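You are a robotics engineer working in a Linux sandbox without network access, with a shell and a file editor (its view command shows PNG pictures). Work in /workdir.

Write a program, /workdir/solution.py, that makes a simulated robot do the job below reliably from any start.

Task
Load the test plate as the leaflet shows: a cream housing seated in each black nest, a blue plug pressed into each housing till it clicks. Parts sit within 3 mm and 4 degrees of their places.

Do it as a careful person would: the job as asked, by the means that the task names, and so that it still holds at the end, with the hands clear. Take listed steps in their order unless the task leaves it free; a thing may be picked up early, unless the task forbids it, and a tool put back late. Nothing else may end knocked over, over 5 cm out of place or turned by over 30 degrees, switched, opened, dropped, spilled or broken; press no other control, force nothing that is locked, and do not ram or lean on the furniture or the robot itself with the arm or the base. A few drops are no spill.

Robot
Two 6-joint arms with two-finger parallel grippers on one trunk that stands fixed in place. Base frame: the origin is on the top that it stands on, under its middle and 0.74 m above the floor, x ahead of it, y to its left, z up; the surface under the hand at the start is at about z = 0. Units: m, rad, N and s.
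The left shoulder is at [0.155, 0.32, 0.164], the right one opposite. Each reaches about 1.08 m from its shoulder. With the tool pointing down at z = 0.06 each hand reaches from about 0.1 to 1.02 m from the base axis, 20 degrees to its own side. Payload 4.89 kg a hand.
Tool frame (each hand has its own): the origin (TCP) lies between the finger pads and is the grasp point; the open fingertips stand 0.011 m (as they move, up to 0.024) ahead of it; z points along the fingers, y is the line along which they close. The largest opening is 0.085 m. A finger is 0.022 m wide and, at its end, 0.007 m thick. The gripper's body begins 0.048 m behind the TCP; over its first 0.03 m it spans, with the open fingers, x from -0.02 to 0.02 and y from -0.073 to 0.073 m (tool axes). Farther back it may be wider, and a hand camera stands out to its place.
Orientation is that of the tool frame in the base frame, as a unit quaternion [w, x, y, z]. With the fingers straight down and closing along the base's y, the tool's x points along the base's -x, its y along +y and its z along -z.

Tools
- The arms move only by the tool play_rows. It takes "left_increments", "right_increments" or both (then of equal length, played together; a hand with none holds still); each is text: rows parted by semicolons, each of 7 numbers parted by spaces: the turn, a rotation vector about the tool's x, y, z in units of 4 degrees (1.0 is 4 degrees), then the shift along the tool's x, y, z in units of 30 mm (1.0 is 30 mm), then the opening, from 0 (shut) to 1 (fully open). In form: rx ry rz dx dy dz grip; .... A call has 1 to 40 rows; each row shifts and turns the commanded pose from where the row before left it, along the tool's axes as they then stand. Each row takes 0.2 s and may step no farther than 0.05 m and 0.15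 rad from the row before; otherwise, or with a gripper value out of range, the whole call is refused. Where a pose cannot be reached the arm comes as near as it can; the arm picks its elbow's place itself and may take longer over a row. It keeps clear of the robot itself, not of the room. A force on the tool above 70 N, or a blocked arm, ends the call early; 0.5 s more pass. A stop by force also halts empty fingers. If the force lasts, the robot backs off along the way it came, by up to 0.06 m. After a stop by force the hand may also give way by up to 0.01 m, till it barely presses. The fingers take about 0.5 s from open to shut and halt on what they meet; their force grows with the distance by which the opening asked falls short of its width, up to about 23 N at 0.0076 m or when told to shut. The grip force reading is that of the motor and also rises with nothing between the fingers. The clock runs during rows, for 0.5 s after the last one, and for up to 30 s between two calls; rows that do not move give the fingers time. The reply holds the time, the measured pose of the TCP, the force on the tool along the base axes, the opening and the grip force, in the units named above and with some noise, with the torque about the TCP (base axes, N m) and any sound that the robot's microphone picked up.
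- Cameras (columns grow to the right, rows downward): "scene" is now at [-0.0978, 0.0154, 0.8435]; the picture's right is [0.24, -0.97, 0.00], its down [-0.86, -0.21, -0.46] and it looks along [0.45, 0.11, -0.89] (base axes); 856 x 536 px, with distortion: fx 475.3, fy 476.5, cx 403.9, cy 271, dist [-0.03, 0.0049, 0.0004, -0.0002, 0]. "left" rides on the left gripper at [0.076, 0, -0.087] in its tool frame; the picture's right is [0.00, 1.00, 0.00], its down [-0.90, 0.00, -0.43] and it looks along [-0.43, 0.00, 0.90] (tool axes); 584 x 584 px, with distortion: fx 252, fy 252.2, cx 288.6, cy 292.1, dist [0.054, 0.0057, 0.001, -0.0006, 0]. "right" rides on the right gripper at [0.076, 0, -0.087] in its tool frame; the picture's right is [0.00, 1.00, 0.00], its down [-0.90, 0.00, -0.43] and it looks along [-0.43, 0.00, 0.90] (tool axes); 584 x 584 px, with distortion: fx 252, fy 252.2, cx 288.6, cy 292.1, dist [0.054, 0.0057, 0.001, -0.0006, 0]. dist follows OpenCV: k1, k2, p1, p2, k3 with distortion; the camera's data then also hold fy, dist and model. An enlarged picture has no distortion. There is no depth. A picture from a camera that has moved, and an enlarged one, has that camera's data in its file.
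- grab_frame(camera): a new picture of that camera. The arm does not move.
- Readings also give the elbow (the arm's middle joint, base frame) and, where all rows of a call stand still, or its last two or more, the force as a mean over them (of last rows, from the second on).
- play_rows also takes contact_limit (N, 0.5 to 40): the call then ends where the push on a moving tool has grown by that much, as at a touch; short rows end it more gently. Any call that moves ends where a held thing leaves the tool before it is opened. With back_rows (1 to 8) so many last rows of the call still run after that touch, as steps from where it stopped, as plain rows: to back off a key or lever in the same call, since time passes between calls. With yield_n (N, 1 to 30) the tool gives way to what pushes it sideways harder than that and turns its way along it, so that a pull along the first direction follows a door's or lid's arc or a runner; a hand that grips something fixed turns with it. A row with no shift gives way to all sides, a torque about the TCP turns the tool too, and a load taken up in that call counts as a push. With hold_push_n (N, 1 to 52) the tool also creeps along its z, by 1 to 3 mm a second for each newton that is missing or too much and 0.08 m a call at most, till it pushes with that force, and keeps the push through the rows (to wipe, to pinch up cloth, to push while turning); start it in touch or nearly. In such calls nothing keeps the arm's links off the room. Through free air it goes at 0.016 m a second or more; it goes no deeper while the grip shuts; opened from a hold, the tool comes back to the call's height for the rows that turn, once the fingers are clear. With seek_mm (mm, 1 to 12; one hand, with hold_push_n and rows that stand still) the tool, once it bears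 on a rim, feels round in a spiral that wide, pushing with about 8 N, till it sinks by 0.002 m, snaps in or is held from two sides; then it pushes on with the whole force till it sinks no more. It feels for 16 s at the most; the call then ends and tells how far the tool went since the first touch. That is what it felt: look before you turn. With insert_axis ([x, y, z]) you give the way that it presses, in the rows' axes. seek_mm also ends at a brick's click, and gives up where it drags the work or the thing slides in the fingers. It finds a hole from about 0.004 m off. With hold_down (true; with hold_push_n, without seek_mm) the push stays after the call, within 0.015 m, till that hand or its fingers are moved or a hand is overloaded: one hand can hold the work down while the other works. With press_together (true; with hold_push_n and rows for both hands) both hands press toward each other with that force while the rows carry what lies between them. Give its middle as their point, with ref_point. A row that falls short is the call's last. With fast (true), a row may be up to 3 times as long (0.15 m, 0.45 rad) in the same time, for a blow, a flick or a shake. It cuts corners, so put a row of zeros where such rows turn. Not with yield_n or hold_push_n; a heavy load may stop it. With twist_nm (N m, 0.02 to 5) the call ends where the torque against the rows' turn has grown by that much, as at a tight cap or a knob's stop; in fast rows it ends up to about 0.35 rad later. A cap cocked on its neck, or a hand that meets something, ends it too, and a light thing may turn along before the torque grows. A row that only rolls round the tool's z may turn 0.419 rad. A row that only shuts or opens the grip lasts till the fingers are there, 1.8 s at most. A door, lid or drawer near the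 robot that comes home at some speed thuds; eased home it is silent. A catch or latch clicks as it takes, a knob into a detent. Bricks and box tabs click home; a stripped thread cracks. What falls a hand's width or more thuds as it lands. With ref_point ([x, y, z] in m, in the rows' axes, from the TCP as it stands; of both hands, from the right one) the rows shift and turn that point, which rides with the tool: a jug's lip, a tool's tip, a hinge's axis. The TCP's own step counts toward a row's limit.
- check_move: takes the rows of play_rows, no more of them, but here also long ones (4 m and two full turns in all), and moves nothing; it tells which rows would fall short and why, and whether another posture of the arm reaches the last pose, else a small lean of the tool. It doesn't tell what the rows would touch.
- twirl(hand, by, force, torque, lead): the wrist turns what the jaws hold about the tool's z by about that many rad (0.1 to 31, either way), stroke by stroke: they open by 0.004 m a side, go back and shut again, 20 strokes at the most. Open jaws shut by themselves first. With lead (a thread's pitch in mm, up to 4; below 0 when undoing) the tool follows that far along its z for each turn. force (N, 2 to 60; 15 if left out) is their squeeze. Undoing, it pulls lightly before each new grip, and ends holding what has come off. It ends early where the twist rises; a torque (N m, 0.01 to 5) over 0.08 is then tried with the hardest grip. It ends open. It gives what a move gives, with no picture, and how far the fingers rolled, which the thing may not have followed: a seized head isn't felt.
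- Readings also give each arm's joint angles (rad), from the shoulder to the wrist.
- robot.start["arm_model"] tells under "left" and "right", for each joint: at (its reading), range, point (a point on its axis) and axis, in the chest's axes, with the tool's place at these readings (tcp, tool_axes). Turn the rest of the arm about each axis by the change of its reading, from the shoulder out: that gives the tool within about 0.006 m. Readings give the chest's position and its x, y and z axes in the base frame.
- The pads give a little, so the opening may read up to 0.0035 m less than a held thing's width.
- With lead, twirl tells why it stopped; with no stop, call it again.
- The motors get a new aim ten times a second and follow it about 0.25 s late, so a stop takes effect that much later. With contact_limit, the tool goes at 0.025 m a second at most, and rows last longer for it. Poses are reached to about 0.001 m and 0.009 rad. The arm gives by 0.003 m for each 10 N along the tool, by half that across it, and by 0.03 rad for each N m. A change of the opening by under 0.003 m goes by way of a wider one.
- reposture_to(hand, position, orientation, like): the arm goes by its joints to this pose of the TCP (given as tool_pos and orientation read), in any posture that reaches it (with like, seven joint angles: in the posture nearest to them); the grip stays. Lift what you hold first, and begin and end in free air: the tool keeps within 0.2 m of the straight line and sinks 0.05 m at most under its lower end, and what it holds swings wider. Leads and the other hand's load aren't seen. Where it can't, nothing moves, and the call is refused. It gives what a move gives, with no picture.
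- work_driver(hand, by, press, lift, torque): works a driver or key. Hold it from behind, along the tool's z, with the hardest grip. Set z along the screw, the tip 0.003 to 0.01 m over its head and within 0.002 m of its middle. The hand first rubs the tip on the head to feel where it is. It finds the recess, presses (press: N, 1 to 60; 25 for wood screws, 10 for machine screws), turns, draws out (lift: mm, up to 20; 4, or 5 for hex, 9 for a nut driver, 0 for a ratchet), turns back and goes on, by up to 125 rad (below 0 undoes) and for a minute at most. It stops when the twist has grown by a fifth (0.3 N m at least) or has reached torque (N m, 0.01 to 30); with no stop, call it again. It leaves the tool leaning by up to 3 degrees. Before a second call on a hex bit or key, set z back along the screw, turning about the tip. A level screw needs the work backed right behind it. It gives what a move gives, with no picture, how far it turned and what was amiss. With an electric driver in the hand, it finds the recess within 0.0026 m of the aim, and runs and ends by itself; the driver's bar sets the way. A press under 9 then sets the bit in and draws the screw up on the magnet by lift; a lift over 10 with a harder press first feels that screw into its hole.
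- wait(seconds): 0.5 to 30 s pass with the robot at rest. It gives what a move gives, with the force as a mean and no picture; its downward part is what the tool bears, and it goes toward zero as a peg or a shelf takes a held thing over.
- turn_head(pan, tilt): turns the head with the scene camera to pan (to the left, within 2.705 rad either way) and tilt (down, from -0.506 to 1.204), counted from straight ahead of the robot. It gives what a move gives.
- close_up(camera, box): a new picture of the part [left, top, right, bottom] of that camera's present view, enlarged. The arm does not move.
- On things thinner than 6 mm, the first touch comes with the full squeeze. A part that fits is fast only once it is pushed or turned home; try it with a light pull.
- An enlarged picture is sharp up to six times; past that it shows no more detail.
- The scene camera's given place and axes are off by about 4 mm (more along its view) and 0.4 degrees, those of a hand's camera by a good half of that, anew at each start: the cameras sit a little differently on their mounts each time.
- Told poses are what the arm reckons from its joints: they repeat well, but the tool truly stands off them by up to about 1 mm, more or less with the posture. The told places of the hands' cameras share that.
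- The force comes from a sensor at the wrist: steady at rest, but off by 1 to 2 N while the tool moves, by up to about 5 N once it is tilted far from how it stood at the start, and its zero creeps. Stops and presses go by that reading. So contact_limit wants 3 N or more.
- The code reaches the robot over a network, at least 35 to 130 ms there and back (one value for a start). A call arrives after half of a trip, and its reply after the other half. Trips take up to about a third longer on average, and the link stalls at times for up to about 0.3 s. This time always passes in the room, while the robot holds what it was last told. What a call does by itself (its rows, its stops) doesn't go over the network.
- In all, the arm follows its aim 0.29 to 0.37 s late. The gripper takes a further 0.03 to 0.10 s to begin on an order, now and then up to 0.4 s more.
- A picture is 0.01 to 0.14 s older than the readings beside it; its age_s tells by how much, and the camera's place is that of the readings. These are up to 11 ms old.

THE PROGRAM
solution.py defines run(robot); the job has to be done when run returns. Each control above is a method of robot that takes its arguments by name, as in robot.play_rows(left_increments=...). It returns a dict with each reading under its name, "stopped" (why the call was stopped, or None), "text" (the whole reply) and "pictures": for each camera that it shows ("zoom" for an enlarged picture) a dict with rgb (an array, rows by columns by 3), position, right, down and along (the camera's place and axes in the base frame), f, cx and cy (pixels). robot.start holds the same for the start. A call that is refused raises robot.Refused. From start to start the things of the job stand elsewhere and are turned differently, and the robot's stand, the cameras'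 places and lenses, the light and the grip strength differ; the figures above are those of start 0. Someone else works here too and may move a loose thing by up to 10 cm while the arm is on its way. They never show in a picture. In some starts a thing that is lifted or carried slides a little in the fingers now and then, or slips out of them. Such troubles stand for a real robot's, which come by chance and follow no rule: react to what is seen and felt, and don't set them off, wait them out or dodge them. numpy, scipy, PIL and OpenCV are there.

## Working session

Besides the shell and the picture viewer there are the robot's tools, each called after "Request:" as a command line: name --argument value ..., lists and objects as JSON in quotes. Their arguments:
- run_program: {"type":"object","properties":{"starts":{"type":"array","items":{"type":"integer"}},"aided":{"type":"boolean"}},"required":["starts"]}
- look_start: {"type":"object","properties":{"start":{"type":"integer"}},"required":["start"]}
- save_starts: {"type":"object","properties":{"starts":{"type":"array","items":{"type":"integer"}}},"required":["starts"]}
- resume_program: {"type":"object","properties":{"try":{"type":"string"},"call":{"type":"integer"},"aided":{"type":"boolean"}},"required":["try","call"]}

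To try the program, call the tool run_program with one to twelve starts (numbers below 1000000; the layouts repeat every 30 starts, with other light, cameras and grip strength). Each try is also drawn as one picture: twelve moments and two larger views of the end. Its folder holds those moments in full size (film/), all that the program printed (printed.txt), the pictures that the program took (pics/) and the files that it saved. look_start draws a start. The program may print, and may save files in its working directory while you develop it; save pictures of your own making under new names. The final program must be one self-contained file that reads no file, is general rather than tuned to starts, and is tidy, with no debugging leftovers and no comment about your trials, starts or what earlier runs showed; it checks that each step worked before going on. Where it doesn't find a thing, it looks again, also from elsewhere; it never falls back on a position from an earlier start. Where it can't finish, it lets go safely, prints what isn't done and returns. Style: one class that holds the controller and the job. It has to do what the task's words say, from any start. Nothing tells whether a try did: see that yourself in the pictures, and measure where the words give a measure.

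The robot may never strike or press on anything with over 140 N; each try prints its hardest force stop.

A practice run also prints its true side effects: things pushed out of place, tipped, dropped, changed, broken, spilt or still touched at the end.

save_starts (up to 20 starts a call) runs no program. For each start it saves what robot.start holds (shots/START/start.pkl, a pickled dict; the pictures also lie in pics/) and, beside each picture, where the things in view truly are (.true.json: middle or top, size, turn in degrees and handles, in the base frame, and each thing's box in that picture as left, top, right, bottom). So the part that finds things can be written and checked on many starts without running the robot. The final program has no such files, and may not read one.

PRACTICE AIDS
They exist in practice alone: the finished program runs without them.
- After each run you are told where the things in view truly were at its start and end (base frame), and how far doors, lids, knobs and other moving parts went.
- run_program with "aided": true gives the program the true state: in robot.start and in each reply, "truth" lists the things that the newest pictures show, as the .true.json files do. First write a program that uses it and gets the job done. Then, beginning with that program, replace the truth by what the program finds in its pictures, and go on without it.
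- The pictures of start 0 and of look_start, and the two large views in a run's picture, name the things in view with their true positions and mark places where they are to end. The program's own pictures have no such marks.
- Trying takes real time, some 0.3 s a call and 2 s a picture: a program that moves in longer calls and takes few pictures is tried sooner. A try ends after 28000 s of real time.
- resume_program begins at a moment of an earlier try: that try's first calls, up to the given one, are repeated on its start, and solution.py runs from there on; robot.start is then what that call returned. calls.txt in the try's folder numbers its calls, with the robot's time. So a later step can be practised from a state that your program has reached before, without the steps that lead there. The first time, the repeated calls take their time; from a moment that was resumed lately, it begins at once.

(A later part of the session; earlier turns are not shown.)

```bash
cd /workdir/dev; cat p9_job.py
```

```text
# ---------------------------------------------------------------- the job

UNSEEN_ROOM = [solid([[(0.4, -2, 0), (2, 2, 0.28)], [(0.66, -2, 0), (2, 2, 2)]])]
TOUCH = 6
LEAST_WORTH = 0.18
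GOOD_WORTH = 0.4
AWKWARD = 2.4


class PlateLoader:
    """Finds the plate and the parts, seats three housings and presses a plug into each."""

    def __init__(self, robot):
        self.robot, self.reading = robot, robot.start
        self.random = np.random.default_rng(0)
        self.grip = {hand: 1.0 for hand in SIDE}
        self.mats = {}
        self.fixtures = UNSEEN_ROOM
        self.scenery = []
        self.plate = self.bare = self.allowed = self.last_seen = None
        self.parts = []
        self.held = None

    # ------------------------------------------------------------ moving

    def tool(self, hand):
        w, x, y, z = self.reading[hand + "_orientation"]
        return pose(Rotation.from_quat([x, y, z, w]).as_matrix(), self.reading[hand + "_tool_pos"])

    def joints(self, hand):
        return solve(hand, self.tool(hand))[0]

    def postures(self):
        return {hand: self.joints(hand) for hand in SIDE}

    def opening(self, hand):
        return self.reading[hand + "_opening"]

    def play(self, hand, poses, **guards):
        """Takes the tool through the poses. False if a touch that the guards ask for ends the move."""
        for first in range(0, len(poses), 39):
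            stretch = np.array([self.tool(hand), *poses[first:first + 39], poses[:first + 39][-1]])
            steps = inverse(stretch[:-1]) @ stretch[1:]
            rows = np.c_[rotation_of(steps) / (4 * DEGREE), steps[:, :3, 3] / 0.03, [self.grip[hand]] * len(steps)]
            text = "; ".join(" ".join(f"{value:.5f}" for value in row) for row in rows)
            self.reading = self.robot.play_rows(**{hand + "_increments": text}, **guards)
            stopped = self.reading["stopped"]
            if self.held and self.is_lost():
                raise RuntimeError(f"the {self.held.part.kind.name} has slipped out")
            if stopped and not (guards and "as was asked" in stopped):
                raise RuntimeError(stopped)
            if stopped:
                return False
        return True

    def is_lost(self):
        return (self.opening(self.held.hand) < self.held.width - 8 * MM
                or "left the tool" in (self.reading["stopped"] or ""))

    def line(self, hand, goal, step=0.02, **guards):
        return self.play(hand, straight(self.tool(hand), goal, step), **guards)

    def set_grip(self, hand, opening):
        if self.grip[hand] != opening / WIDEST:
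            self.grip[hand] = opening / WIDEST
            self.play(hand, [self.tool(hand)])

    def room(self, without=None):
        """All that an arm must keep off, apart from the bench and the other arm."""
        parts = [part for part in self.parts if part is not without and not (self.held and part is self.held.part)]
        return TRUNK + self.fixtures + obstacles_of(parts)

    def travel(self, hand, goal):
        """Takes the arm to a posture by a free way; a part is carried low and gently."""
        balls = gripper_balls(self.opening(hand))
        loaded = self.held and self.held.hand == hand
        if loaded:
            balls = np.vstack([balls, carried(self.held.part.kind.balls, self.held.pose)])
        obstacles = self.room() + [floor(0.025)] + arm_rods(OTHER[hand], self.joints(OTHER[hand]))
        way = route(hand, self.joints(hand), goal, lambda joints: clearance(hand, joints, balls, obstacles),
                    6 if loaded else -1, self.random)
        if way is None:
            raise RuntimeError(f"no free way for the {hand} arm")
        step, poses = 0.025 if loaded else 0.04, []
        for start, end in zip(way, way[1:]):
            fine = forward(hand, [start, *sweep(start, end, 0.004)])[0]
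            distance, angle = apart(fine[:-1], fine[1:])
            run = np.cumsum(np.maximum(distance / step, angle / 0.13))
            marks = np.searchsorted(run, np.linspace(0, run[-1], int(run[-1]) + 2)[1:-1])
            poses += [*fine[marks + 1], fine[-1], fine[-1]]
        self.play(hand, poses)
        if apart(self.tool(hand), poses[-1])[0] > 0.015:
            raise RuntimeError(f"the {hand} arm fell short")

    def park(self, hand, posture):
        if np.abs(self.joints(hand) - posture).max() > 0.03:
            self.travel(hand, posture)

    def back_off(self, hand, distance):
        """Draws the open hand back along its own axis, as far as it is free to."""
        poses = straight(self.tool(hand), self.tool(hand) @ shift(z=-distance), 0.015)
        gaps = clearance(hand, solve(hand, poses), gripper_balls(self.opening(hand)), TRUNK + self.fixtures)
        count = np.argmax(np.r_[gaps, -1] < min(gaps[0], 0) - MM)
        self.play(hand, poses[:count])

    # ------------------------------------------------------------ looking

    def view_of(self, camera, picture):
        view = make_view(picture, self.mats.get(camera, MAT))
        return masked(view, [part for hand in SIDE for part in robot_solids(hand, self.tool(hand), self.opening(hand))])

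    def look(self, camera):
        picture = self.robot.grab_frame(camera=camera)["pictures"][camera]
        mat = mat_colour(picture["rgb"])
        if mat is not None:
            self.mats[camera] = mat
        return self.view_of(camera, picture)

    def zoom(self, camera, view, points):
        """An enlarged view of some points in the camera's present view."""
        pixels, _ = project(view, points)
        box = np.clip([pixels.min(0) - 12, pixels.max(0) + 12], 0, view.clear.shape[::-1])
        return self.view_of(camera, self.robot.close_up(camera=camera, box=box.astype(int).ravel().tolist())["pictures"]["zoom"])

    def look_at(self, point):
        """A list with the view of a point from near, or an empty one where no camera gets there."""
        look = plan_look(point, self.room() + [floor(0.06)], self.postures(), self.random)
        if look is None:
            return []
        self.park(OTHER[look.hand], look.postures[OTHER[look.hand]])
        self.set_grip(look.hand, WIDEST)
        self.travel(look.hand, look.postures[look.hand])
        return [self.look(look.hand)]

    def clear_for(self, view, part):
        """The view without the other parts of the same kind, and without all that stands before the part."""
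        distance = length(place(part.pose, part.kind.model.middle) - view.eye)
        solids = [(points, other.kind is part.kind) for other in self.parts if other is not part
                  for points in solids_of(other.kind.model, other.pose)]
        solids += [(points, False) for points in self.scenery]
        return masked(view, [points for points, alike in solids
                             if alike or length(points.mean(0) - view.eye) < distance - 0.015])

    def look_round(self):
        """First views of the bench. The left shoulder keeps still: it is low enough to hit a housing."""
        for hand in SIDE:
            self.line(hand, shift(z=max(0.4 - self.tool(hand)[2, 3], 0)) @ self.tool(hand), 0.04)
        self.travel("right", hanging("right", 0, 0.3, 0.62))
        swing, views = self.joints("left")[0], []
        for hand, posture in (("left", hanging("left", swing, 0.4, 0.42, 2.9)),
                              ("left", hanging("left", swing, 0.27, 0.62, -QUARTER))):
            self.travel(hand, posture)
            views.append(self.look(hand))
        views.append(self.look("scene"))
        self.travel("left", hanging("left", swing, 0.27, 0.62))
        for T in (shift(0.4, 0, 0.42) @ turn(z=2.6), shift(0.27, 0.1, 0.33)):
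            self.travel("right", solve("right", T @ DOWN)[0])
            views.append(self.look("right"))
        return views

    def map_bench(self, views):
        """Finds the plate, the leaflet and the bare mat. True if the plate shows clearly."""
        self.plate, agreement = find_plate(views)
        leaflet, _ = find_leaflet(views, self.plate)
        mat = np.max([colour_on(BENCH, view, "mat")[0] for view in views], 0) > 0.8
        mat = ndimage.binary_opening(mat, np.ones((3, 3))) & (BENCH[..., 1] > self.plate[1, 3] - 0.42)
        if not mat.any():
            return False
        low, high = np.percentile(BENCH[mat], [0.2, 99.8], axis=0)
        self.allowed = ((BENCH > low - 0.01) & (BENCH < high + 0.01)).all(2)
        self.bare = mat & (BENCH[..., 1] > self.plate[1, 3] - 0.34)
        self.fixtures = fixtures_of(self.plate, leaflet, max(high[0] - 0.02, self.plate[0, 3] + 0.3))
        self.scenery = solids_of(BOARD, leaflet) + solids_of(PLATE, self.plate)[4::4]
        self.last_seen = self.plate[:3, 3]
        return agreement > 0.4

    def missing(self):
        return [kind for kind in (HOUSINGS, PLUGS) if sum(part.kind is kind for part in self.parts) < 3]

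    def find_parts(self, views):
        """Adds the parts that the views show and that aren't known yet."""
        for kind in self.missing():
            size, tried = length(kind.model.size), []
            for _ in range(8):
                known = [part for part in self.parts if part.kind is kind]
                rest = [masked(view, self.scenery + [points for part in known for points in solids_of(kind.model, part.pose)])
                        for view in views]
                spots = [spot for spot in likely_spots(kind, rest, self.allowed)
                         if all(length(spot - other) > 0.03 for other in tried)]
                if len(known) == 3 or not spots:
                    break
                tried.append(spots[0])
                T, worth = identify(kind, spots[0], rest, size / 4)
                balls = carried(kind.balls, T)
                if worth > LEAST_WORTH and room_gaps(balls[:, :3], 0.3 * balls[:, 3], obstacles_of(known)).min() > 0:
                    self.parts.append(new_part(kind, T, 6 * MM))

    def survey(self):
        views = self.look_round()
        self.map_bench(views)
        self.find_parts(views)
        for _ in range(3):
            views += self.look_at(place(self.plate, (0.03, 0, 0.03)))
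            if self.map_bench(views):
                return
        raise RuntimeError("the plate can't be made out")

    def search_parts(self):
        """Looks over the bench, outward from where a part was last seen, till all six are known."""
        spots = [self.plate[:3, 3] + (x, y, 0.02) for x in (-0.27, -0.05, 0.14) for y in (-0.3, -0.1, 0.1, 0.3)]
        spots = [self.last_seen * (1, 1, 0), *sorted(spots, key=lambda spot: length(spot - self.last_seen))]
        views = []
        for spot in spots:
            if not self.missing():
                break
            views = views[-2:] + self.look_at(spot)
            if views:
                self.find_parts(views)

    def lose(self, part):
        self.parts = [other for other in self.parts if other is not part]
        self.last_seen = part.pose[:3, 3]

    def find_again(self, part, view):
        """Measures a part anew from near; it may have been moved or may have toppled."""
        kind, clear = part.kind, self.clear_for(view, part)
        T, worth = refit(kind, part.pose, [clear])
        for reach in (length(kind.model.size) / 4, 0.11):
            if worth < GOOD_WORTH:
                T, worth = max((T, worth), identify(kind, place(part.pose, kind.model.middle), [clear], reach),
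                               key=lambda pair: pair[1])
        if worth < LEAST_WORTH:
            self.lose(part)
            raise RuntimeError(f"the {kind.name} isn't where it was")
        if angle_between(T[:3, 2], UP) < kind.wobble:
            T = spun_like(shift(*T[:3, 3]), T)
        part.pose, part.margin = spun_like(T, part.pose) if kind is PLUGS else T, MM

    # ------------------------------------------------------------ choosing

    def loose(self, kind=None):
        return [part for part in self.parts if part.nest is None and (kind is None or part.kind is kind)]

    def home(self, kind, nest):
        return next((part for part in self.parts if part.kind is kind and part.nest == nest), None)

    def open_places(self):
        """The places still to fill, in the leaflet's order: (kind of part, nest)."""
        return [(kind, nest) for kind in (HOUSINGS, PLUGS) for nest in range(3) if not self.home(kind, nest)]

    def place_of(self, kind, nest):
        return self.plate @ SEATS[nest] @ (PORT if kind is PLUGS else np.eye(4))

    def moves_now(self, part, goals, hands=SIDE):
        return plan_moves(part, goals, self.room(part), self.postures(), hands)

    def moves_later(self, part, nests):
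        """Ways to bring a part to its next place once some more nests are loaded."""
        waiting = [self.place_of(kind, nest) for kind, nest in self.open_places()
                   if kind is part.kind and not (kind is HOUSINGS and nest in nests)]
        done = [other for other in self.parts if other.nest is not None]
        done += [new_part(HOUSINGS, self.place_of(HOUSINGS, nest), 1.5 * MM) for nest in nests]
        postures = self.postures()
        for hand, nest in itertools.product(SIDE, nests):
            over = solve(hand, shift(z=0.1) @ self.place_of(HOUSINGS, nest) @ DOWN)[0]
            postures[hand] = postures[hand] if np.isnan(over).any() else over
        return plan_moves(part, waiting[:1] if part.kind is HOUSINGS else waiting[-1:],
                          TRUNK + self.fixtures + obstacles_of(done), postures)

    def free_stands(self, part, stand, headings):
        """Poses on bare mat, clear of all things and of the low shoulders, the nearest to the plate first."""
        spare = ndimage.distance_transform_edt(self.bare) * CELL
        spots = BENCH[::5, ::5][spare[::5, ::5] > 0.03]
        spots = spots[np.min([length((spots - shoulder_of(hand))[:, :2]) for hand in SIDE], 0) > 0.29]
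        room, poses = self.room(part), [part.pose]
        for spot in spots[np.argsort(length(spots - self.plate[:3, 3]))]:
            for yaw in np.arange(headings) * 2 * np.pi / headings:
                T = shift(*spot) @ turn(z=yaw) @ stand
                balls = carried(part.kind.balls, T)
                cells = (balls[:, 1::-1] - BENCH[0, 0, 1::-1]).T / CELL
                if (all(length(T[:3, 3] - other[:3, 3]) > 0.07 or apart(T, other)[1] > 0.1 for other in poses)
                        and (ndimage.map_coordinates(spare, cells, order=0) > balls[:, 3] + 0.008).all()
                        and room_gaps(balls[:, :3], balls[:, 3], room).min() > 0.025):
                    poses.append(T)
        return poses[1:61]

    def plan_setting_down(self, part):
        """A move that stands a part where it can be taken at any time, or at least stands it better."""
        nests = [nest for kind, nest in self.open_places() if kind is HOUSINGS]
        nests = nests if part.kind is PLUGS else nests[:-1]
        for number, (stand, headings) in enumerate(part.kind.stands):
            if number and any(angle_between(part.pose[2, :3], T[2, :3]) < 0.4 for T, _ in part.kind.stands[:number + 1]):
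                break
            for move in self.moves_now(part, self.free_stands(part, stand, headings))[:25]:
                if number or any(later.cost < AWKWARD - 0.6 for later in self.moves_later(new_part(part.kind, move.goal), nests)):
                    return Record(**vars(move), nest=None)
        return None

    def choose_move(self):
        """The next move: it fills the next place, unless that would shut in a part that is still loose."""
        kind, nest = self.open_places()[0]
        best, least, shut_in = None, np.inf, self.loose(kind)
        for part in self.loose(kind):
            for move in self.moves_now(part, [self.place_of(kind, nest)])[:1]:
                others = [other for other in self.loose() if other is not part and kind is HOUSINGS]
                later = [min([later.cost for later in self.moves_later(other, [nest])] + [5]) for other in others]
                if move.cost + sum(later) < least:
                    best, least = Record(**vars(move), nest=nest), move.cost + sum(later)
                    shut_in = [other for other, cost in zip(others, later) if cost > AWKWARD]
        for part in sorted(shut_in, key=lambda part: part.handled):
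            move = self.plan_setting_down(part) if part.handled < 3 else None
            if move:
                return move
        return best

    # ------------------------------------------------------------ handling

    def approach(self, move):
        """Brings the open hand over the part and measures it; gives the move for where it truly lies."""
        part, hand, grasps = move.part, move.hand, move.part.kind.grasps
        for _ in range(4):
            self.park(OTHER[hand], move.postures[OTHER[hand]])
            self.set_grip(hand, grasps.opening[move.first])
            self.travel(hand, solve(hand, part.pose @ grasps.tool[move.first] @ shift(z=-part.kind.hover))[0])
            self.find_again(part, self.look(hand))
            moves = self.moves_now(part, [move.goal], [hand])
            if not moves:
                break
            move = Record(**moves[0].__dict__, nest=move.nest)
            hover = part.pose @ grasps.tool[move.first] @ shift(z=-part.kind.hover)
            distance, angle = apart(self.tool(hand), hover)
            if distance < 0.02 and angle < 0.2 and np.abs(self.joints(OTHER[hand]) - move.postures[OTHER[hand]]).max() < 0.03:
                self.set_grip(hand, grasps.opening[move.first])
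                self.line(hand, hover)
                return move
        raise RuntimeError(f"the {part.kind.name} can't be taken as planned")

    def pick(self, move):
        part, hand, grasps = move.part, move.hand, move.part.kind.grasps
        grasp = part.pose @ grasps.tool[move.first]
        if not self.line(hand, grasp, 0.01, contact_limit=TOUCH):
            if apart(self.tool(hand), grasp)[0] > 5 * MM:
                raise RuntimeError(f"the hand met something over the {part.kind.name}")
            self.line(hand, self.tool(hand) @ shift(z=-2 * MM))
        self.set_grip(hand, 0)
        if abs(self.opening(hand) + MM - grasps.width[move.first]) > 0.07 * grasps.width[move.first] + 2 * MM:
            raise RuntimeError(f"the {part.kind.name} isn't held as it should be")
        self.held = Record(hand=hand, part=part, pose=inverse(grasps.tool[move.second]), width=self.opening(hand),
                           opening=grasps.opening[move.first], origin=self.tool(hand), lift=move.lift)
        self.play(hand, straight(self.tool(hand), shift(z=0.025) @ grasp, 0.01)
                  + straight(shift(z=0.025) @ grasp, move.lift, 0.015))

    def measure_held(self, view):
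        """Measures how the part sits in the fingers; it can slide and tip between the pads."""
        held, tool = self.held, self.tool(self.held.hand)
        held.part.pose = tool @ held.pose
        T, worth = refit(held.part.kind, held.part.pose, [self.clear_for(view, held.part)],
                         (0.02, 0.2, 0.02, 0.01, 0.002, 0.01), tool)
        if worth < LEAST_WORTH:
            raise RuntimeError(f"the {held.part.kind.name} can't be made out in the hand")
        held.part.pose = spun_like(T, held.part.pose) if held.part.kind is PLUGS else T
        held.pose = inverse(tool) @ held.part.pose

    def measure_plate(self, view):
        """The plate as this view shows it, so that the camera's small error is the same for part and nest."""
        view = masked(view, [points for part in self.parts for points in solids_of(part.kind.model, part.pose)])
        T, agreement = fit(PLATE, self.plate, [view], (0.005, 0.005, 0.02, 0.005, 0.005, 0.003), (6, 4, 3, 2, 2, 1.5))
        if agreement < 0.3:
            raise RuntimeError("the plate can't be made out")
        return T

    def bring(self, T, step, **guards):
        """Moves the held part straight to a pose."""
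        return self.line(self.held.hand, T @ inverse(self.held.pose), step, **guards)

    def height_over(self, T):
        return (self.tool(self.held.hand) @ self.held.pose)[2, 3] - T[2, 3]

    def seat_housing(self, nest, view):
        self.measure_held(view)
        seat = self.measure_plate(view) @ SEATS[nest]
        self.bring(shift(z=0.04) @ seat @ shift(x=6 * MM), 0.01, contact_limit=TOUCH)
        for x, y in ((0.5, 0), (2, 0), (0.5, 1.5), (0.5, -1.5), (-0.7, 0)):
            aim = seat @ shift(x * MM, y * MM)
            self.bring(shift(z=0.016) @ aim @ shift(x=1.5 * MM), 0.008, contact_limit=TOUCH)
            self.bring(shift(z=-5 * MM) @ aim, 0.003, contact_limit=TOUCH)
            if self.height_over(seat) < 2 * MM:
                return
            self.bring(shift(z=0.016) @ aim @ shift(x=1.5 * MM), 0.008)
        raise RuntimeError("the housing doesn't go into its nest")

    def press_plug(self, nest, view):
        hand, plug, housing = self.held.hand, self.held.part, self.home(HOUSINGS, nest)
        plug.pose = self.tool(hand) @ self.held.pose
        self.check_seat(housing, view)
        points = np.vstack([place(T, 1.5 * PLUG.points) for T in (plug.pose, housing.pose @ PORT)])
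        close = self.zoom(hand, view, points)
        self.measure_held(close)
        housing.pose, _ = fit(HOUSING, housing.pose, [self.clear_for(close, housing)],
                              (0.003, 0.003, 0.003, 0.002, 0.002, 0.0003), (2, 1.5, 1, 1))
        port = spun_like(housing.pose @ PORT, plug.pose)
        self.bring(shift(z=0.03) @ port, 0.01, contact_limit=TOUCH)
        self.bring(shift(z=0.012) @ port, 0.005, contact_limit=TOUCH)
        self.bring(shift(z=-8 * MM) @ port, 0.002, contact_limit=16)
        if "snap" not in self.reading["text"]:
            axis = (self.tool(hand)[:3, :3].T @ -port[:3, 2]).round(4).tolist()
            self.play(hand, [self.tool(hand)] * 8, hold_push_n=20, seek_mm=4, insert_axis=axis)
        if "snap" not in self.reading["text"]:
            self.line(hand, shift(z=0.03) @ self.tool(hand))
            raise RuntimeError("the plug hasn't clicked")

    def check_seat(self, housing, view):
        """Measures a housing against the plate in the same view; one that is off counts as loose again."""
        nest, housing.nest = housing.nest, None
        self.find_again(housing, view)
        distance, angle = apart(housing.pose, self.measure_plate(view) @ SEATS[nest])
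        if distance > 2.5 * MM or angle > 3 * DEGREE:
            raise RuntimeError("a housing isn't seated")
        housing.nest = nest

    def let_go(self):
        held, self.held = self.held, None
        held.part.pose, held.part.margin = self.tool(held.hand) @ held.pose, MM
        held.part.handled += 1
        self.set_grip(held.hand, held.opening)
        self.back_off(held.hand, held.part.kind.hover)

    def put(self, move):
        part, hand = move.part, move.hand
        self.travel(hand, solve(hand, move.hover)[0])
        view = self.look(hand)
        if move.nest is None:
            self.measure_held(view)
            goal = spun_like(move.goal, part.pose) if part.kind is PLUGS else move.goal
            self.bring(shift(z=0.012) @ goal, 0.01, contact_limit=TOUCH)
            self.bring(shift(z=-6 * MM) @ goal, 0.003, contact_limit=4)
        elif part.kind is HOUSINGS:
            self.seat_housing(move.nest, view)
        else:
            self.press_plug(move.nest, view)
        self.let_go()
        part.nest, part.doubts = move.nest, dict.fromkeys(SIDE, 0.0)
        if move.nest is None:
            self.find_again(part, self.look(hand))
        elif part.kind is HOUSINGS:
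            self.check_seat(part, self.look(hand))

    def recover(self, hand):
        """After a setback: a part still held goes back to where it was, and the hand comes clear."""
        if self.held and not self.is_lost():
            self.travel(hand, solve(hand, self.held.lift)[0])
            self.line(hand, shift(z=0.025) @ self.held.origin)
            self.line(hand, shift(z=-3 * MM) @ self.held.origin, 0.004, contact_limit=4)
            self.let_go()
            return
        if self.held:
            self.held.part.pose = self.tool(hand) @ self.held.pose
            self.lose(self.held.part)
            self.held = None
        self.set_grip(hand, min(max(self.opening(hand) + 0.025, self.grip[hand] * WIDEST), WIDEST))
        if self.tool(hand)[2, 3] < 0.2:
            self.back_off(hand, 0.2 - self.tool(hand)[2, 3])

    def work(self):
        self.survey()
        for _ in range(24):
            if not self.open_places():
                break
            move = None
            try:
                self.search_parts()
                move = self.choose_move()
                if move is None:
                    break
                move = self.approach(move)
                self.pick(move)
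                self.put(move)
            except RuntimeError as setback:
                print("setback:", setback)
                if move:
                    doubt = 0.4 * self.random.random(len(move.part.kind.grasps.cost))
                    doubt[move.first] += 0.3
                    move.part.doubts[move.hand] += doubt
                    self.recover(move.hand)
        for hand in SIDE:
            self.park(hand, parkings(hand, self.joints(hand)[0], self.room())[0])
        for kind, nest in self.open_places():
            print(f"not done: no {kind.name} in nest {nest + 1}")


def run(robot):
    PlateLoader(robot).work()
```

```bash
cd /workdir/dev; cat p3_arm.py p4_see.py
```

```text
# ---------------------------------------------------------------- arms

SIDE = {"left": -1, "right": 1}
OTHER = {"left": "right", "right": "left"}
JOINT_LOW = np.array([-2.9, -1.6, 0.25, -1.1, 0.4, -3.02])
JOINT_HIGH = np.array([2.9, 1.9, 2.83, 4.7, 2.74, 3.02])
UPPER_ARM, FOREARM, OFFSET, WRIST, HAND = 0.425, 0.392, 0.134, 0.1, 0.242
# Limbs: base, shoulder, upper arm, elbow, forearm and the three parts of the wrist.
LIMB_RADII = np.array([0.06, 0.06, 0.05, 0.055, 0.04, 0.04, 0.04, 0.04])
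LIMB_HULLS = np.array([0.075, 0.061, 0.081, 0.07, 0.06, 0.056, 0.056, 0.056])
LIMB_BALLS = np.array([(limb, s) for limb, count in enumerate((0, 4, 10, 3, 9, 4, 4, 3))
                       for s in np.linspace(0, 1, count)])
WIDEST = 0.085
DOWN = turn(y=np.pi)
CAMERA = shift(0.076, 0, -0.087) @ turn(y=-25.5 * DEGREE) @ turn(z=np.pi / 2)


def shoulder_of(hand):
    return np.array([0.06, -0.42 * SIDE[hand], 0.164])


def forward(hand, joints):
    """Tool poses and the ends of the limbs for a table of joint angles."""
    side, shoulder = SIDE[hand], shoulder_of(hand)
    q = np.atleast_2d(joints).T[..., None]
    out = AHEAD * np.cos(q[0]) + LEFT * np.sin(side * q[0])
    aside = side * np.cross(UP, out)
    upper, fore, raised = (out * np.sin(a) + UP * np.cos(a) for a in (q[1], q[1] + q[2], q[1] + q[2] - q[3]))
    link = side * np.cross(aside, raised)
    elbow = shoulder + UPPER_ARM * upper
    cuff = elbow + FOREARM * fore + 0.007 * aside
    knee = cuff + (OFFSET - 0.007) * aside
    wrist = knee + WRIST * link
    z = aside * np.cos(q[4]) - raised * np.sin(q[4])
    x = -link * np.cos(q[5]) - np.cross(z, link) * np.sin(side * q[5])
    limbs = np.stack(np.broadcast_arrays(
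        shoulder - 0.164 * UP, shoulder + 0.02 * UP,
        shoulder + 0.038 * aside, shoulder + 0.15 * aside,
        shoulder + 0.138 * aside - 0.009 * upper, shoulder + 0.138 * aside + 0.4 * upper,
        elbow + 0.027 * aside, elbow + 0.147 * aside,
        elbow + 0.007 * aside, cuff,
        cuff - 0.02 * aside, cuff + 0.12 * aside,
        knee - 0.01 * link, knee + 0.11 * link,
        wrist - 0.02 * z, wrist + 0.06 * z), 1)
    return pose(np.stack([x, np.cross(z, x), z], -1), wrist + HAND * z), limbs.reshape(-1, 8, 2, 3)


def solve(hand, tools):
    """Joint angles (elbow up) for a table of tool poses; NaN where a pose is too far or too near."""
    side = SIDE[hand]
    x, _, z, tcp = np.reshape(tools, (-1, 4, 4))[:, :3].transpose(2, 0, 1)
    wrist = tcp - HAND * z - shoulder_of(hand)
    with np.errstate(invalid="ignore", divide="ignore"):
        swing = side * np.arctan2(wrist[:, 1], wrist[:, 0]) - np.arcsin(OFFSET / length(wrist[:, :2]))
        out = AHEAD * np.cos(swing)[:, None] + LEFT * np.sin(side * swing)[:, None]
        aside = side * np.cross(UP, out)
        link = side * unit(np.cross(z, aside))
        knee = wrist - WRIST * link
        reach, height = (knee * out).sum(1), knee[:, 2]
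        bend = np.arccos((reach ** 2 + height ** 2 - UPPER_ARM ** 2 - FOREARM ** 2) / (2 * UPPER_ARM * FOREARM))
    lift = np.arctan2(reach, height) - np.arctan2(FOREARM * np.sin(bend), UPPER_ARM + FOREARM * np.cos(bend))
    pitch = np.arctan2(-link[:, 2], (link * out).sum(1))
    roll = side * np.arctan2(-(x * np.cross(z, link)).sum(1), -(x * link).sum(1))
    return np.stack([wrap(swing), lift, bend, wrap(lift + bend - pitch - 1.8) + 1.8,
                     angle_between(aside, z), roll], 1)


def hanging(hand, swing, reach, height, roll=0.0):
    """Joint angles with the tool straight down, so far out from the shoulder and so high."""
    side = SIDE[hand]
    tool = (shift(*shoulder_of(hand)[:2]) @ turn(z=side * swing)
            @ shift(reach, side * OFFSET, height) @ turn(z=roll) @ DOWN)
    return solve(hand, tool)[0]


def fingertip(opening):
    """How far the fingertips stand ahead of the TCP; they swing forward as they close."""
    return np.sqrt(0.0575 ** 2 - (opening / 2 - 0.0057) ** 2) - 0.033


def gripper_balls(opening):
    """Balls (x, y, z, radius) that fill the gripper and its camera, in the tool frame."""
    half, tip = opening / MM / 2, fingertip(opening) / MM
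    knuckle, crank = np.array([half + 24, tip - 48]), np.array([54 + 0.28 * half, -76 + 0.2 * half])
    finger = [(x, half + 3.6, tip - 3.6, 3.8) for x in (-7.5, 0, 7.5)]
    finger += [(x, half + 5.8, tip - back, 6) for x in (-5.5, 5.5) for back in (11, 20, 29)]
    finger += [(x, half + 14, tip - 38, 8) for x in (-6, 6)]
    finger += [(x, *knuckle + s * (crank - knuckle), 8.5) for x in (-6, 6) for s in np.linspace(0, 1, 4)]
    finger += [(x, half * s + 8, (tip - 37) * s - 60 * (1 - s), 7.5) for x in (-12, 12) for s in (0.5, 0.85)]
    body = [(0, y, -68, 21) for y in (-26, 0, 26)] + [(0, 0, z, 40) for z in (-108, -135, -165)]
    body += [(81, 0, -98, 22), (58, 0, -115, 18)] + [(-44, y, z, 19) for y in (-8, 8) for z in (-94, -110)]
    return np.vstack([finger, np.multiply(finger, (1, -1, 1, 1)), body]) * MM


def rod(a, b, radius):
    """Obstacle: a round bar from a to b."""
    way = unit(np.subtract(b, a))
    across = unit(np.cross(way, (0.36, 0.48, 0.8)))
    return Record(pose=pose(np.c_[way, across, np.cross(way, across)], a), radius=radius,
                  boxes=np.array([[(0, 0, 0), (length(np.subtract(b, a)), 0, 0)]]))


def solid(boxes, where=np.eye(4), margin=0.0):
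    """Obstacle: boxes (low corner, high corner) in a frame."""
    return Record(pose=where, radius=margin, boxes=np.array(boxes, float))


TRUNK = [rod((0, 0, 0), (0, 0, 0.09), 0.052), rod((-0.035, 0, 0.17), (-0.11, 0, 0.86), 0.04),
         rod((-0.11, 0, 0.8), (-0.11, 0, 0.9), 0.09), solid([[(-0.09, -0.032, 0.1), (0.068, 0.032, 0.18)]])]
ROOMY = 0.03


def room_gaps(centres, radii, obstacles):
    """Gap between each ball and the nearest obstacle, up to ROOMY."""
    flat, sizes = centres.reshape(-1, 3), np.broadcast_to(radii, centres.shape[:-1]).ravel()
    gaps = np.full(len(flat), ROOMY)
    for obstacle in obstacles:
        local = (flat - obstacle.pose[:3, 3]) @ obstacle.pose[:3, :3]
        low, high = obstacle.boxes[:, 0], obstacle.boxes[:, 1]
        outside = np.maximum(low.min(0) - local, local - high.max(0))
        near = np.flatnonzero((outside < (sizes + obstacle.radius + ROOMY)[:, None]).all(1))
        outside = np.maximum(low - local[near, None], local[near, None] - high)
        distance = length(np.maximum(outside, 0)) + np.minimum(outside.max(2), 0)
        gaps[near] = np.minimum(gaps[near], distance.min(1) - sizes[near] - obstacle.radius)
    return gaps.reshape(centres.shape[:-1])


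def limb_gaps(centres, radii, limbs, which):
    """Least gap between the balls and some limbs of the same arm, for each posture."""
    start, way = limbs[:, which, 0], limbs[:, which, 1] - limbs[:, which, 0]
    offset = centres[:, :, None] - start[:, None]
    along = np.clip(np.einsum("nbkc,nkc->nbk", offset, way) / (way * way).sum(-1)[:, None], 0, 1)
    distance = length(offset - along[..., None] * way[:, None])
    return (distance - LIMB_RADII[which] - radii[:, None]).min((1, 2))


def clearance(hand, joints, balls, obstacles):
    """Least gap to the room and to the arm itself for each posture; -1 where it can't be taken.

    The balls ride with the tool; each posture may have a table of its own.
    """
    joints = np.atleast_2d(joints)
    balls = np.broadcast_to(balls, (len(joints), *balls.shape[-2:]))
    gaps = np.full(len(joints), -1.0)
    valid = np.flatnonzero(((joints > JOINT_LOW) & (joints < JOINT_HIGH)).all(1))
    limb, share = LIMB_BALLS[:, 0].astype(int), LIMB_BALLS[:, 1:]
    for first in range(0, len(valid), 200):
        rows = valid[first:first + 200]
        tools, limbs = forward(hand, joints[rows])
        held = balls[rows, :, :3] @ tools[:, :3, :3].transpose(0, 2, 1) + tools[:, None, :3, 3]
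        radii = balls[rows[0], :, 3]
        arm = limbs[:, limb, 0] * (1 - share) + limbs[:, limb, 1] * share
        gaps[rows] = np.min([
            room_gaps(held, radii, obstacles).min(1),
            2 * room_gaps(arm, LIMB_HULLS[limb], obstacles).min(1),
            limb_gaps(held, radii, limbs, [0, 1, 2, 4]) - 0.025,
            limb_gaps(arm[:, limb > 4], LIMB_RADII[limb[limb > 4]], limbs, [0, 1, 2]) - 0.036,
            length(limbs[:, 7, 0, :2] - shoulder_of(hand)[:2]) - OFFSET - 0.01], 0)
    return gaps


def free_swings(hand, swing, obstacles):
    """How far the arm's first joint can turn each way before the low end of the upper arm meets something."""
    ends = []
    for limit in (JOINT_LOW[0], JOINT_HIGH[0]):
        swings = np.linspace(swing, limit, 300)
        gaps = room_gaps(forward(hand, np.c_[swings, np.zeros((300, 5))])[1][:, 2, 0], LIMB_HULLS[2], obstacles)
        blocked = np.flatnonzero(gaps < min(gaps[0] - 0.2 * MM, 4 * MM))
        ends.append(swings[max(blocked[0] - 1, 0)] if len(blocked) else limit)
    return ends


def arm_rods(hand, joints):
    """An arm as obstacles for the other one."""
    (tool,), (limbs,) = forward(hand, joints)
    return [rod(*ends, radius + 0.02) for ends, radius in zip(limbs, LIMB_RADII)] + [
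        rod(*place(tool, [(0, 0, -0.03), (0, 0, -0.13)]), 0.11)]


def sweep(start, end, step):
    """Joint angles on the straight way from start (left out) to end."""
    return np.linspace(start, end, int(np.abs(end - start).max() / step) + 2)[1:]


def cheapest_way(nodes, costs, needs, gaps_of):
    """The numbers of the postures on the cheapest free way from the first to the last, or None.

    A leg is tested only when the cheapest way uses it; needs is the gap wanted at each posture.
    """
    free = set()
    for _ in range(80):
        total, before = dijkstra(csr_matrix(costs), directed=False, indices=len(nodes) - 1, return_predecessors=True)
        if np.isinf(total[0]):
            break
        way = [0]
        while way[-1] != len(nodes) - 1:
            way.append(before[way[-1]])
        for a, b in set(zip(way, way[1:])) - free:
            postures = sweep(nodes[a], nodes[b], 0.025)
            if (gaps_of(postures) < np.linspace(needs[a], needs[b], len(postures) + 1)[1:]).any():
                costs[a, b] = costs[b, a] = 0
            else:
                free.add((a, b))
        if free.issuperset(zip(way, way[1:])):
            return way
    return None


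def route(hand, start, goal, gaps_of, height_cost, random):
    """A free way between two postures as a table of postures, or None; way points are drawn round the direct way."""
    tools = forward(hand, [start, goal])[0]
    exits = [T for tool in tools for z in (0.015, 0.03, 0.05, 0.08, 0.11, 0.15, 0.2)
             for T in (shift(z=z) @ tool, tool @ shift(z=-z))]
    for count, scatter, wanted in ((0, 0, 0.015), (500, 0.06, 0.015), (1200, 0.08, 0.007), (1800, 0.16, 0.005)):
        share = random.uniform(-0.1, 1.1, (count, 1)) + random.normal(0, 0.2, (count, 6)) * (0, 0, 0, 0, 0, 1)
        drawn = start + np.clip(share, 0, 1) * (goal - start)
        drawn[:, 5] += random.normal(0, 3 * scatter, count)
        drawn = forward(hand, drawn)[0]
        drawn[:, :2, 3] += random.normal(0, scatter, (count, 2))
        drawn[:, 2, 3] = tools[:, 2, 3].min() + random.random(count) ** 2 * (np.ptp(tools[:, 2, 3]) + 0.25)
        nodes = solve(hand, [*exits, *drawn] if count else [])
        nodes = np.vstack([start, nodes[gaps_of(nodes) >= wanted], goal])
        needs = np.full(len(nodes), wanted)
        needs[[0, -1]] = np.minimum(gaps_of(nodes[[0, -1]]) - 2 * MM, wanted)
        spots = forward(hand, nodes)[0][:, :3, 3]
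        spans = cdist(spots, spots) + 0.1 * cdist(nodes, nodes)
        costs = (spans + 0.02) * (1 + height_cost * (spots[:, None, 2] + spots[:, 2]) / 2)
        near = spans <= np.sort(spans, axis=1)[:, :16].max(1, keepdims=True)
        way = cheapest_way(nodes, costs * (near | near.T), needs, gaps_of)
        if way:
            return nodes[way][cheapest_way(nodes[way], costs[np.ix_(way, way)], needs[way], gaps_of) or slice(None)]
    return None


# ---------------------------------------------------------------- pictures

MAT = np.array([-0.2, -0.1, 4.9])


def hues(rgb):
    """Red and blue against green, and brightness, each as a logarithm."""
    tones = np.log(cv2.GaussianBlur(rgb.astype(np.float32), (0, 0), 0.7) + 8)
    return np.dstack([tones[..., 0] - tones[..., 1], tones[..., 2] - tones[..., 1], tones[..., 1]])


def mat_colour(rgb):
    """The green mat's hue and brightness in a picture; None if it shows too little mat."""
    pixels = hues(rgb).reshape(-1, 3)
    mat = ((pixels > (-0.35, -0.25, 4.3)) & (pixels < (-0.09, 0.04, 5.45))).all(1)
    return np.median(pixels[mat], axis=0) if mat.mean() > 0.04 else None


def ramp(values, zero, one):
    return np.clip((values - zero) / (one - zero), 0, 1).astype(np.float32)


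def make_view(picture, mat):
    """A picture with its camera and its colour maps; clear is 1 where nothing is in the way."""
    rgb = picture["rgb"]
    red, blue, light = np.moveaxis(hues(rgb) - np.float32([*(mat[:2] - MAT[:2]), 0]), 2, 0)
    lit, grey = ramp(light, 3.2, 3.8), ramp(np.hypot(red, blue), 0.16, 0.09)
    yellow = -blue / np.interp(light, (4.2, 5.2, 5.42, 5.52), (0.27, 0.2, 0.15, 0.08))
    cream = ramp(yellow, 0.3, 0.7) * ramp(blue, -0.52, -0.4) * ramp(np.abs(red - 0.04), 0.17, 0.1) * lit
    colours = {"cream": np.where(rgb.min(2) > 240, np.float32(0.6), cream),
               "blue": ramp(blue, 0.18, 0.36) * ramp(red, -0.05, -0.18),
               "mat": ramp(red, -0.07, -0.14) * ramp(blue, 0.12, 0.03) * lit,
               "black": ramp(light - mat[2], 0.15, -0.15) * grey,
               "white": ramp(light - mat[2], -0.1, 0.2) * grey}
    clear = np.zeros(light.shape, np.float32)
    clear[3:-3, 3:-3] = 1
    axes = Rotation.from_matrix(np.c_[picture["right"], picture["down"], picture["along"]]).as_matrix()
    return Record(eye=np.array(picture["position"]), axes=axes, dist=picture.get("dist"),
                  focal=np.array([picture["f"], picture.get("fy", picture["f"])]),
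                  centre=np.array([picture["cx"], picture["cy"]]), colours=colours, clear=clear,
                  tones=np.log(cv2.GaussianBlur(rgb.astype(np.float32), (0, 0), 0.8) + 30))


def project(view, points):
    """Pixels of points (base frame) and their depths."""
    local = (points - view.eye) @ view.axes
    depth = np.maximum(local[..., 2:], 1e-3)
    flat = np.clip(local[..., :2] / depth, -3, 3)
    if view.dist is not None:
        k1, k2, p1, p2, _ = view.dist
        x, y = flat[..., :1], flat[..., 1:]
        r2 = np.minimum(x * x + y * y, 4)
        flat = flat * (1 + k1 * r2 + k2 * r2 * r2) + np.concatenate(
            [2 * p1 * x * y + p2 * (r2 + 2 * x * x), p1 * (r2 + 2 * y * y) + 2 * p2 * x * y], -1)
    return flat * view.focal + view.centre, depth[..., 0]


def sample(image, pixels):
    """Picture values at a table of pixels; zero outside the picture."""
    return cv2.remap(image, np.clip(pixels, -9, 9999).astype(np.float32), None, cv2.INTER_LINEAR)


def fill(image, pixels, value):
    cv2.fillConvexPoly(image, cv2.convexHull(np.int32(pixels * 8)), value, cv2.LINE_8, 3)


def masked(view, solids):
    """The view without what some convex solids (tables of points) cover."""
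    view = Record(**{**vars(view), "clear": view.clear.copy()})
    for points in solids:
        pixels, depth = project(view, points)
        if (depth > 0.01).sum() > 2:
            fill(view.clear, pixels[depth > 0.01], 0)
    return view


def solids_of(model, T):
    return [place(T, points) for points in model.corners]


def robot_solids(hand, tool, opening):
    """The arm and its gripper as convex solids that hide things in a picture."""
    ball = unit([p for p in block(*[(-1, 0, 1)] * 3) if any(p)])
    half, tip = opening / MM / 2, fingertip(opening) / MM
    pad = block((-12.5, 12.5), (half - 0.7, half + 9), (tip + 1.2, tip - 38))
    link = block((-20, 20), (half, half + 33), (tip - 43, tip - 54))
    parts = [pad + block((-12.5, 12.5), (half + 13,), (tip - 4, tip - 38)),
             link + block((-14, 14), (half, half + 14), (tip - 26,)),
             link + block((-22, 22), (4, 76), (-62, -90))]
    parts = [np.multiply(part, (1, side, 1)) for part in parts for side in (1, -1)]
    parts.append(block((-22, 22), (-40, 40), (-47, -80)) + turned(2, (0, 0), (-72, 39), (-95, 40)))
    limbs = forward(hand, solve(hand, tool))[1][0]
    return [place(tool, np.multiply(part, MM)) for part in parts] + [
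        (np.linspace(a, b, 4)[:, None] + 1.25 * radius * ball).reshape(-1, 3)
        for (a, b), radius in zip(limbs, LIMB_RADII)]
```

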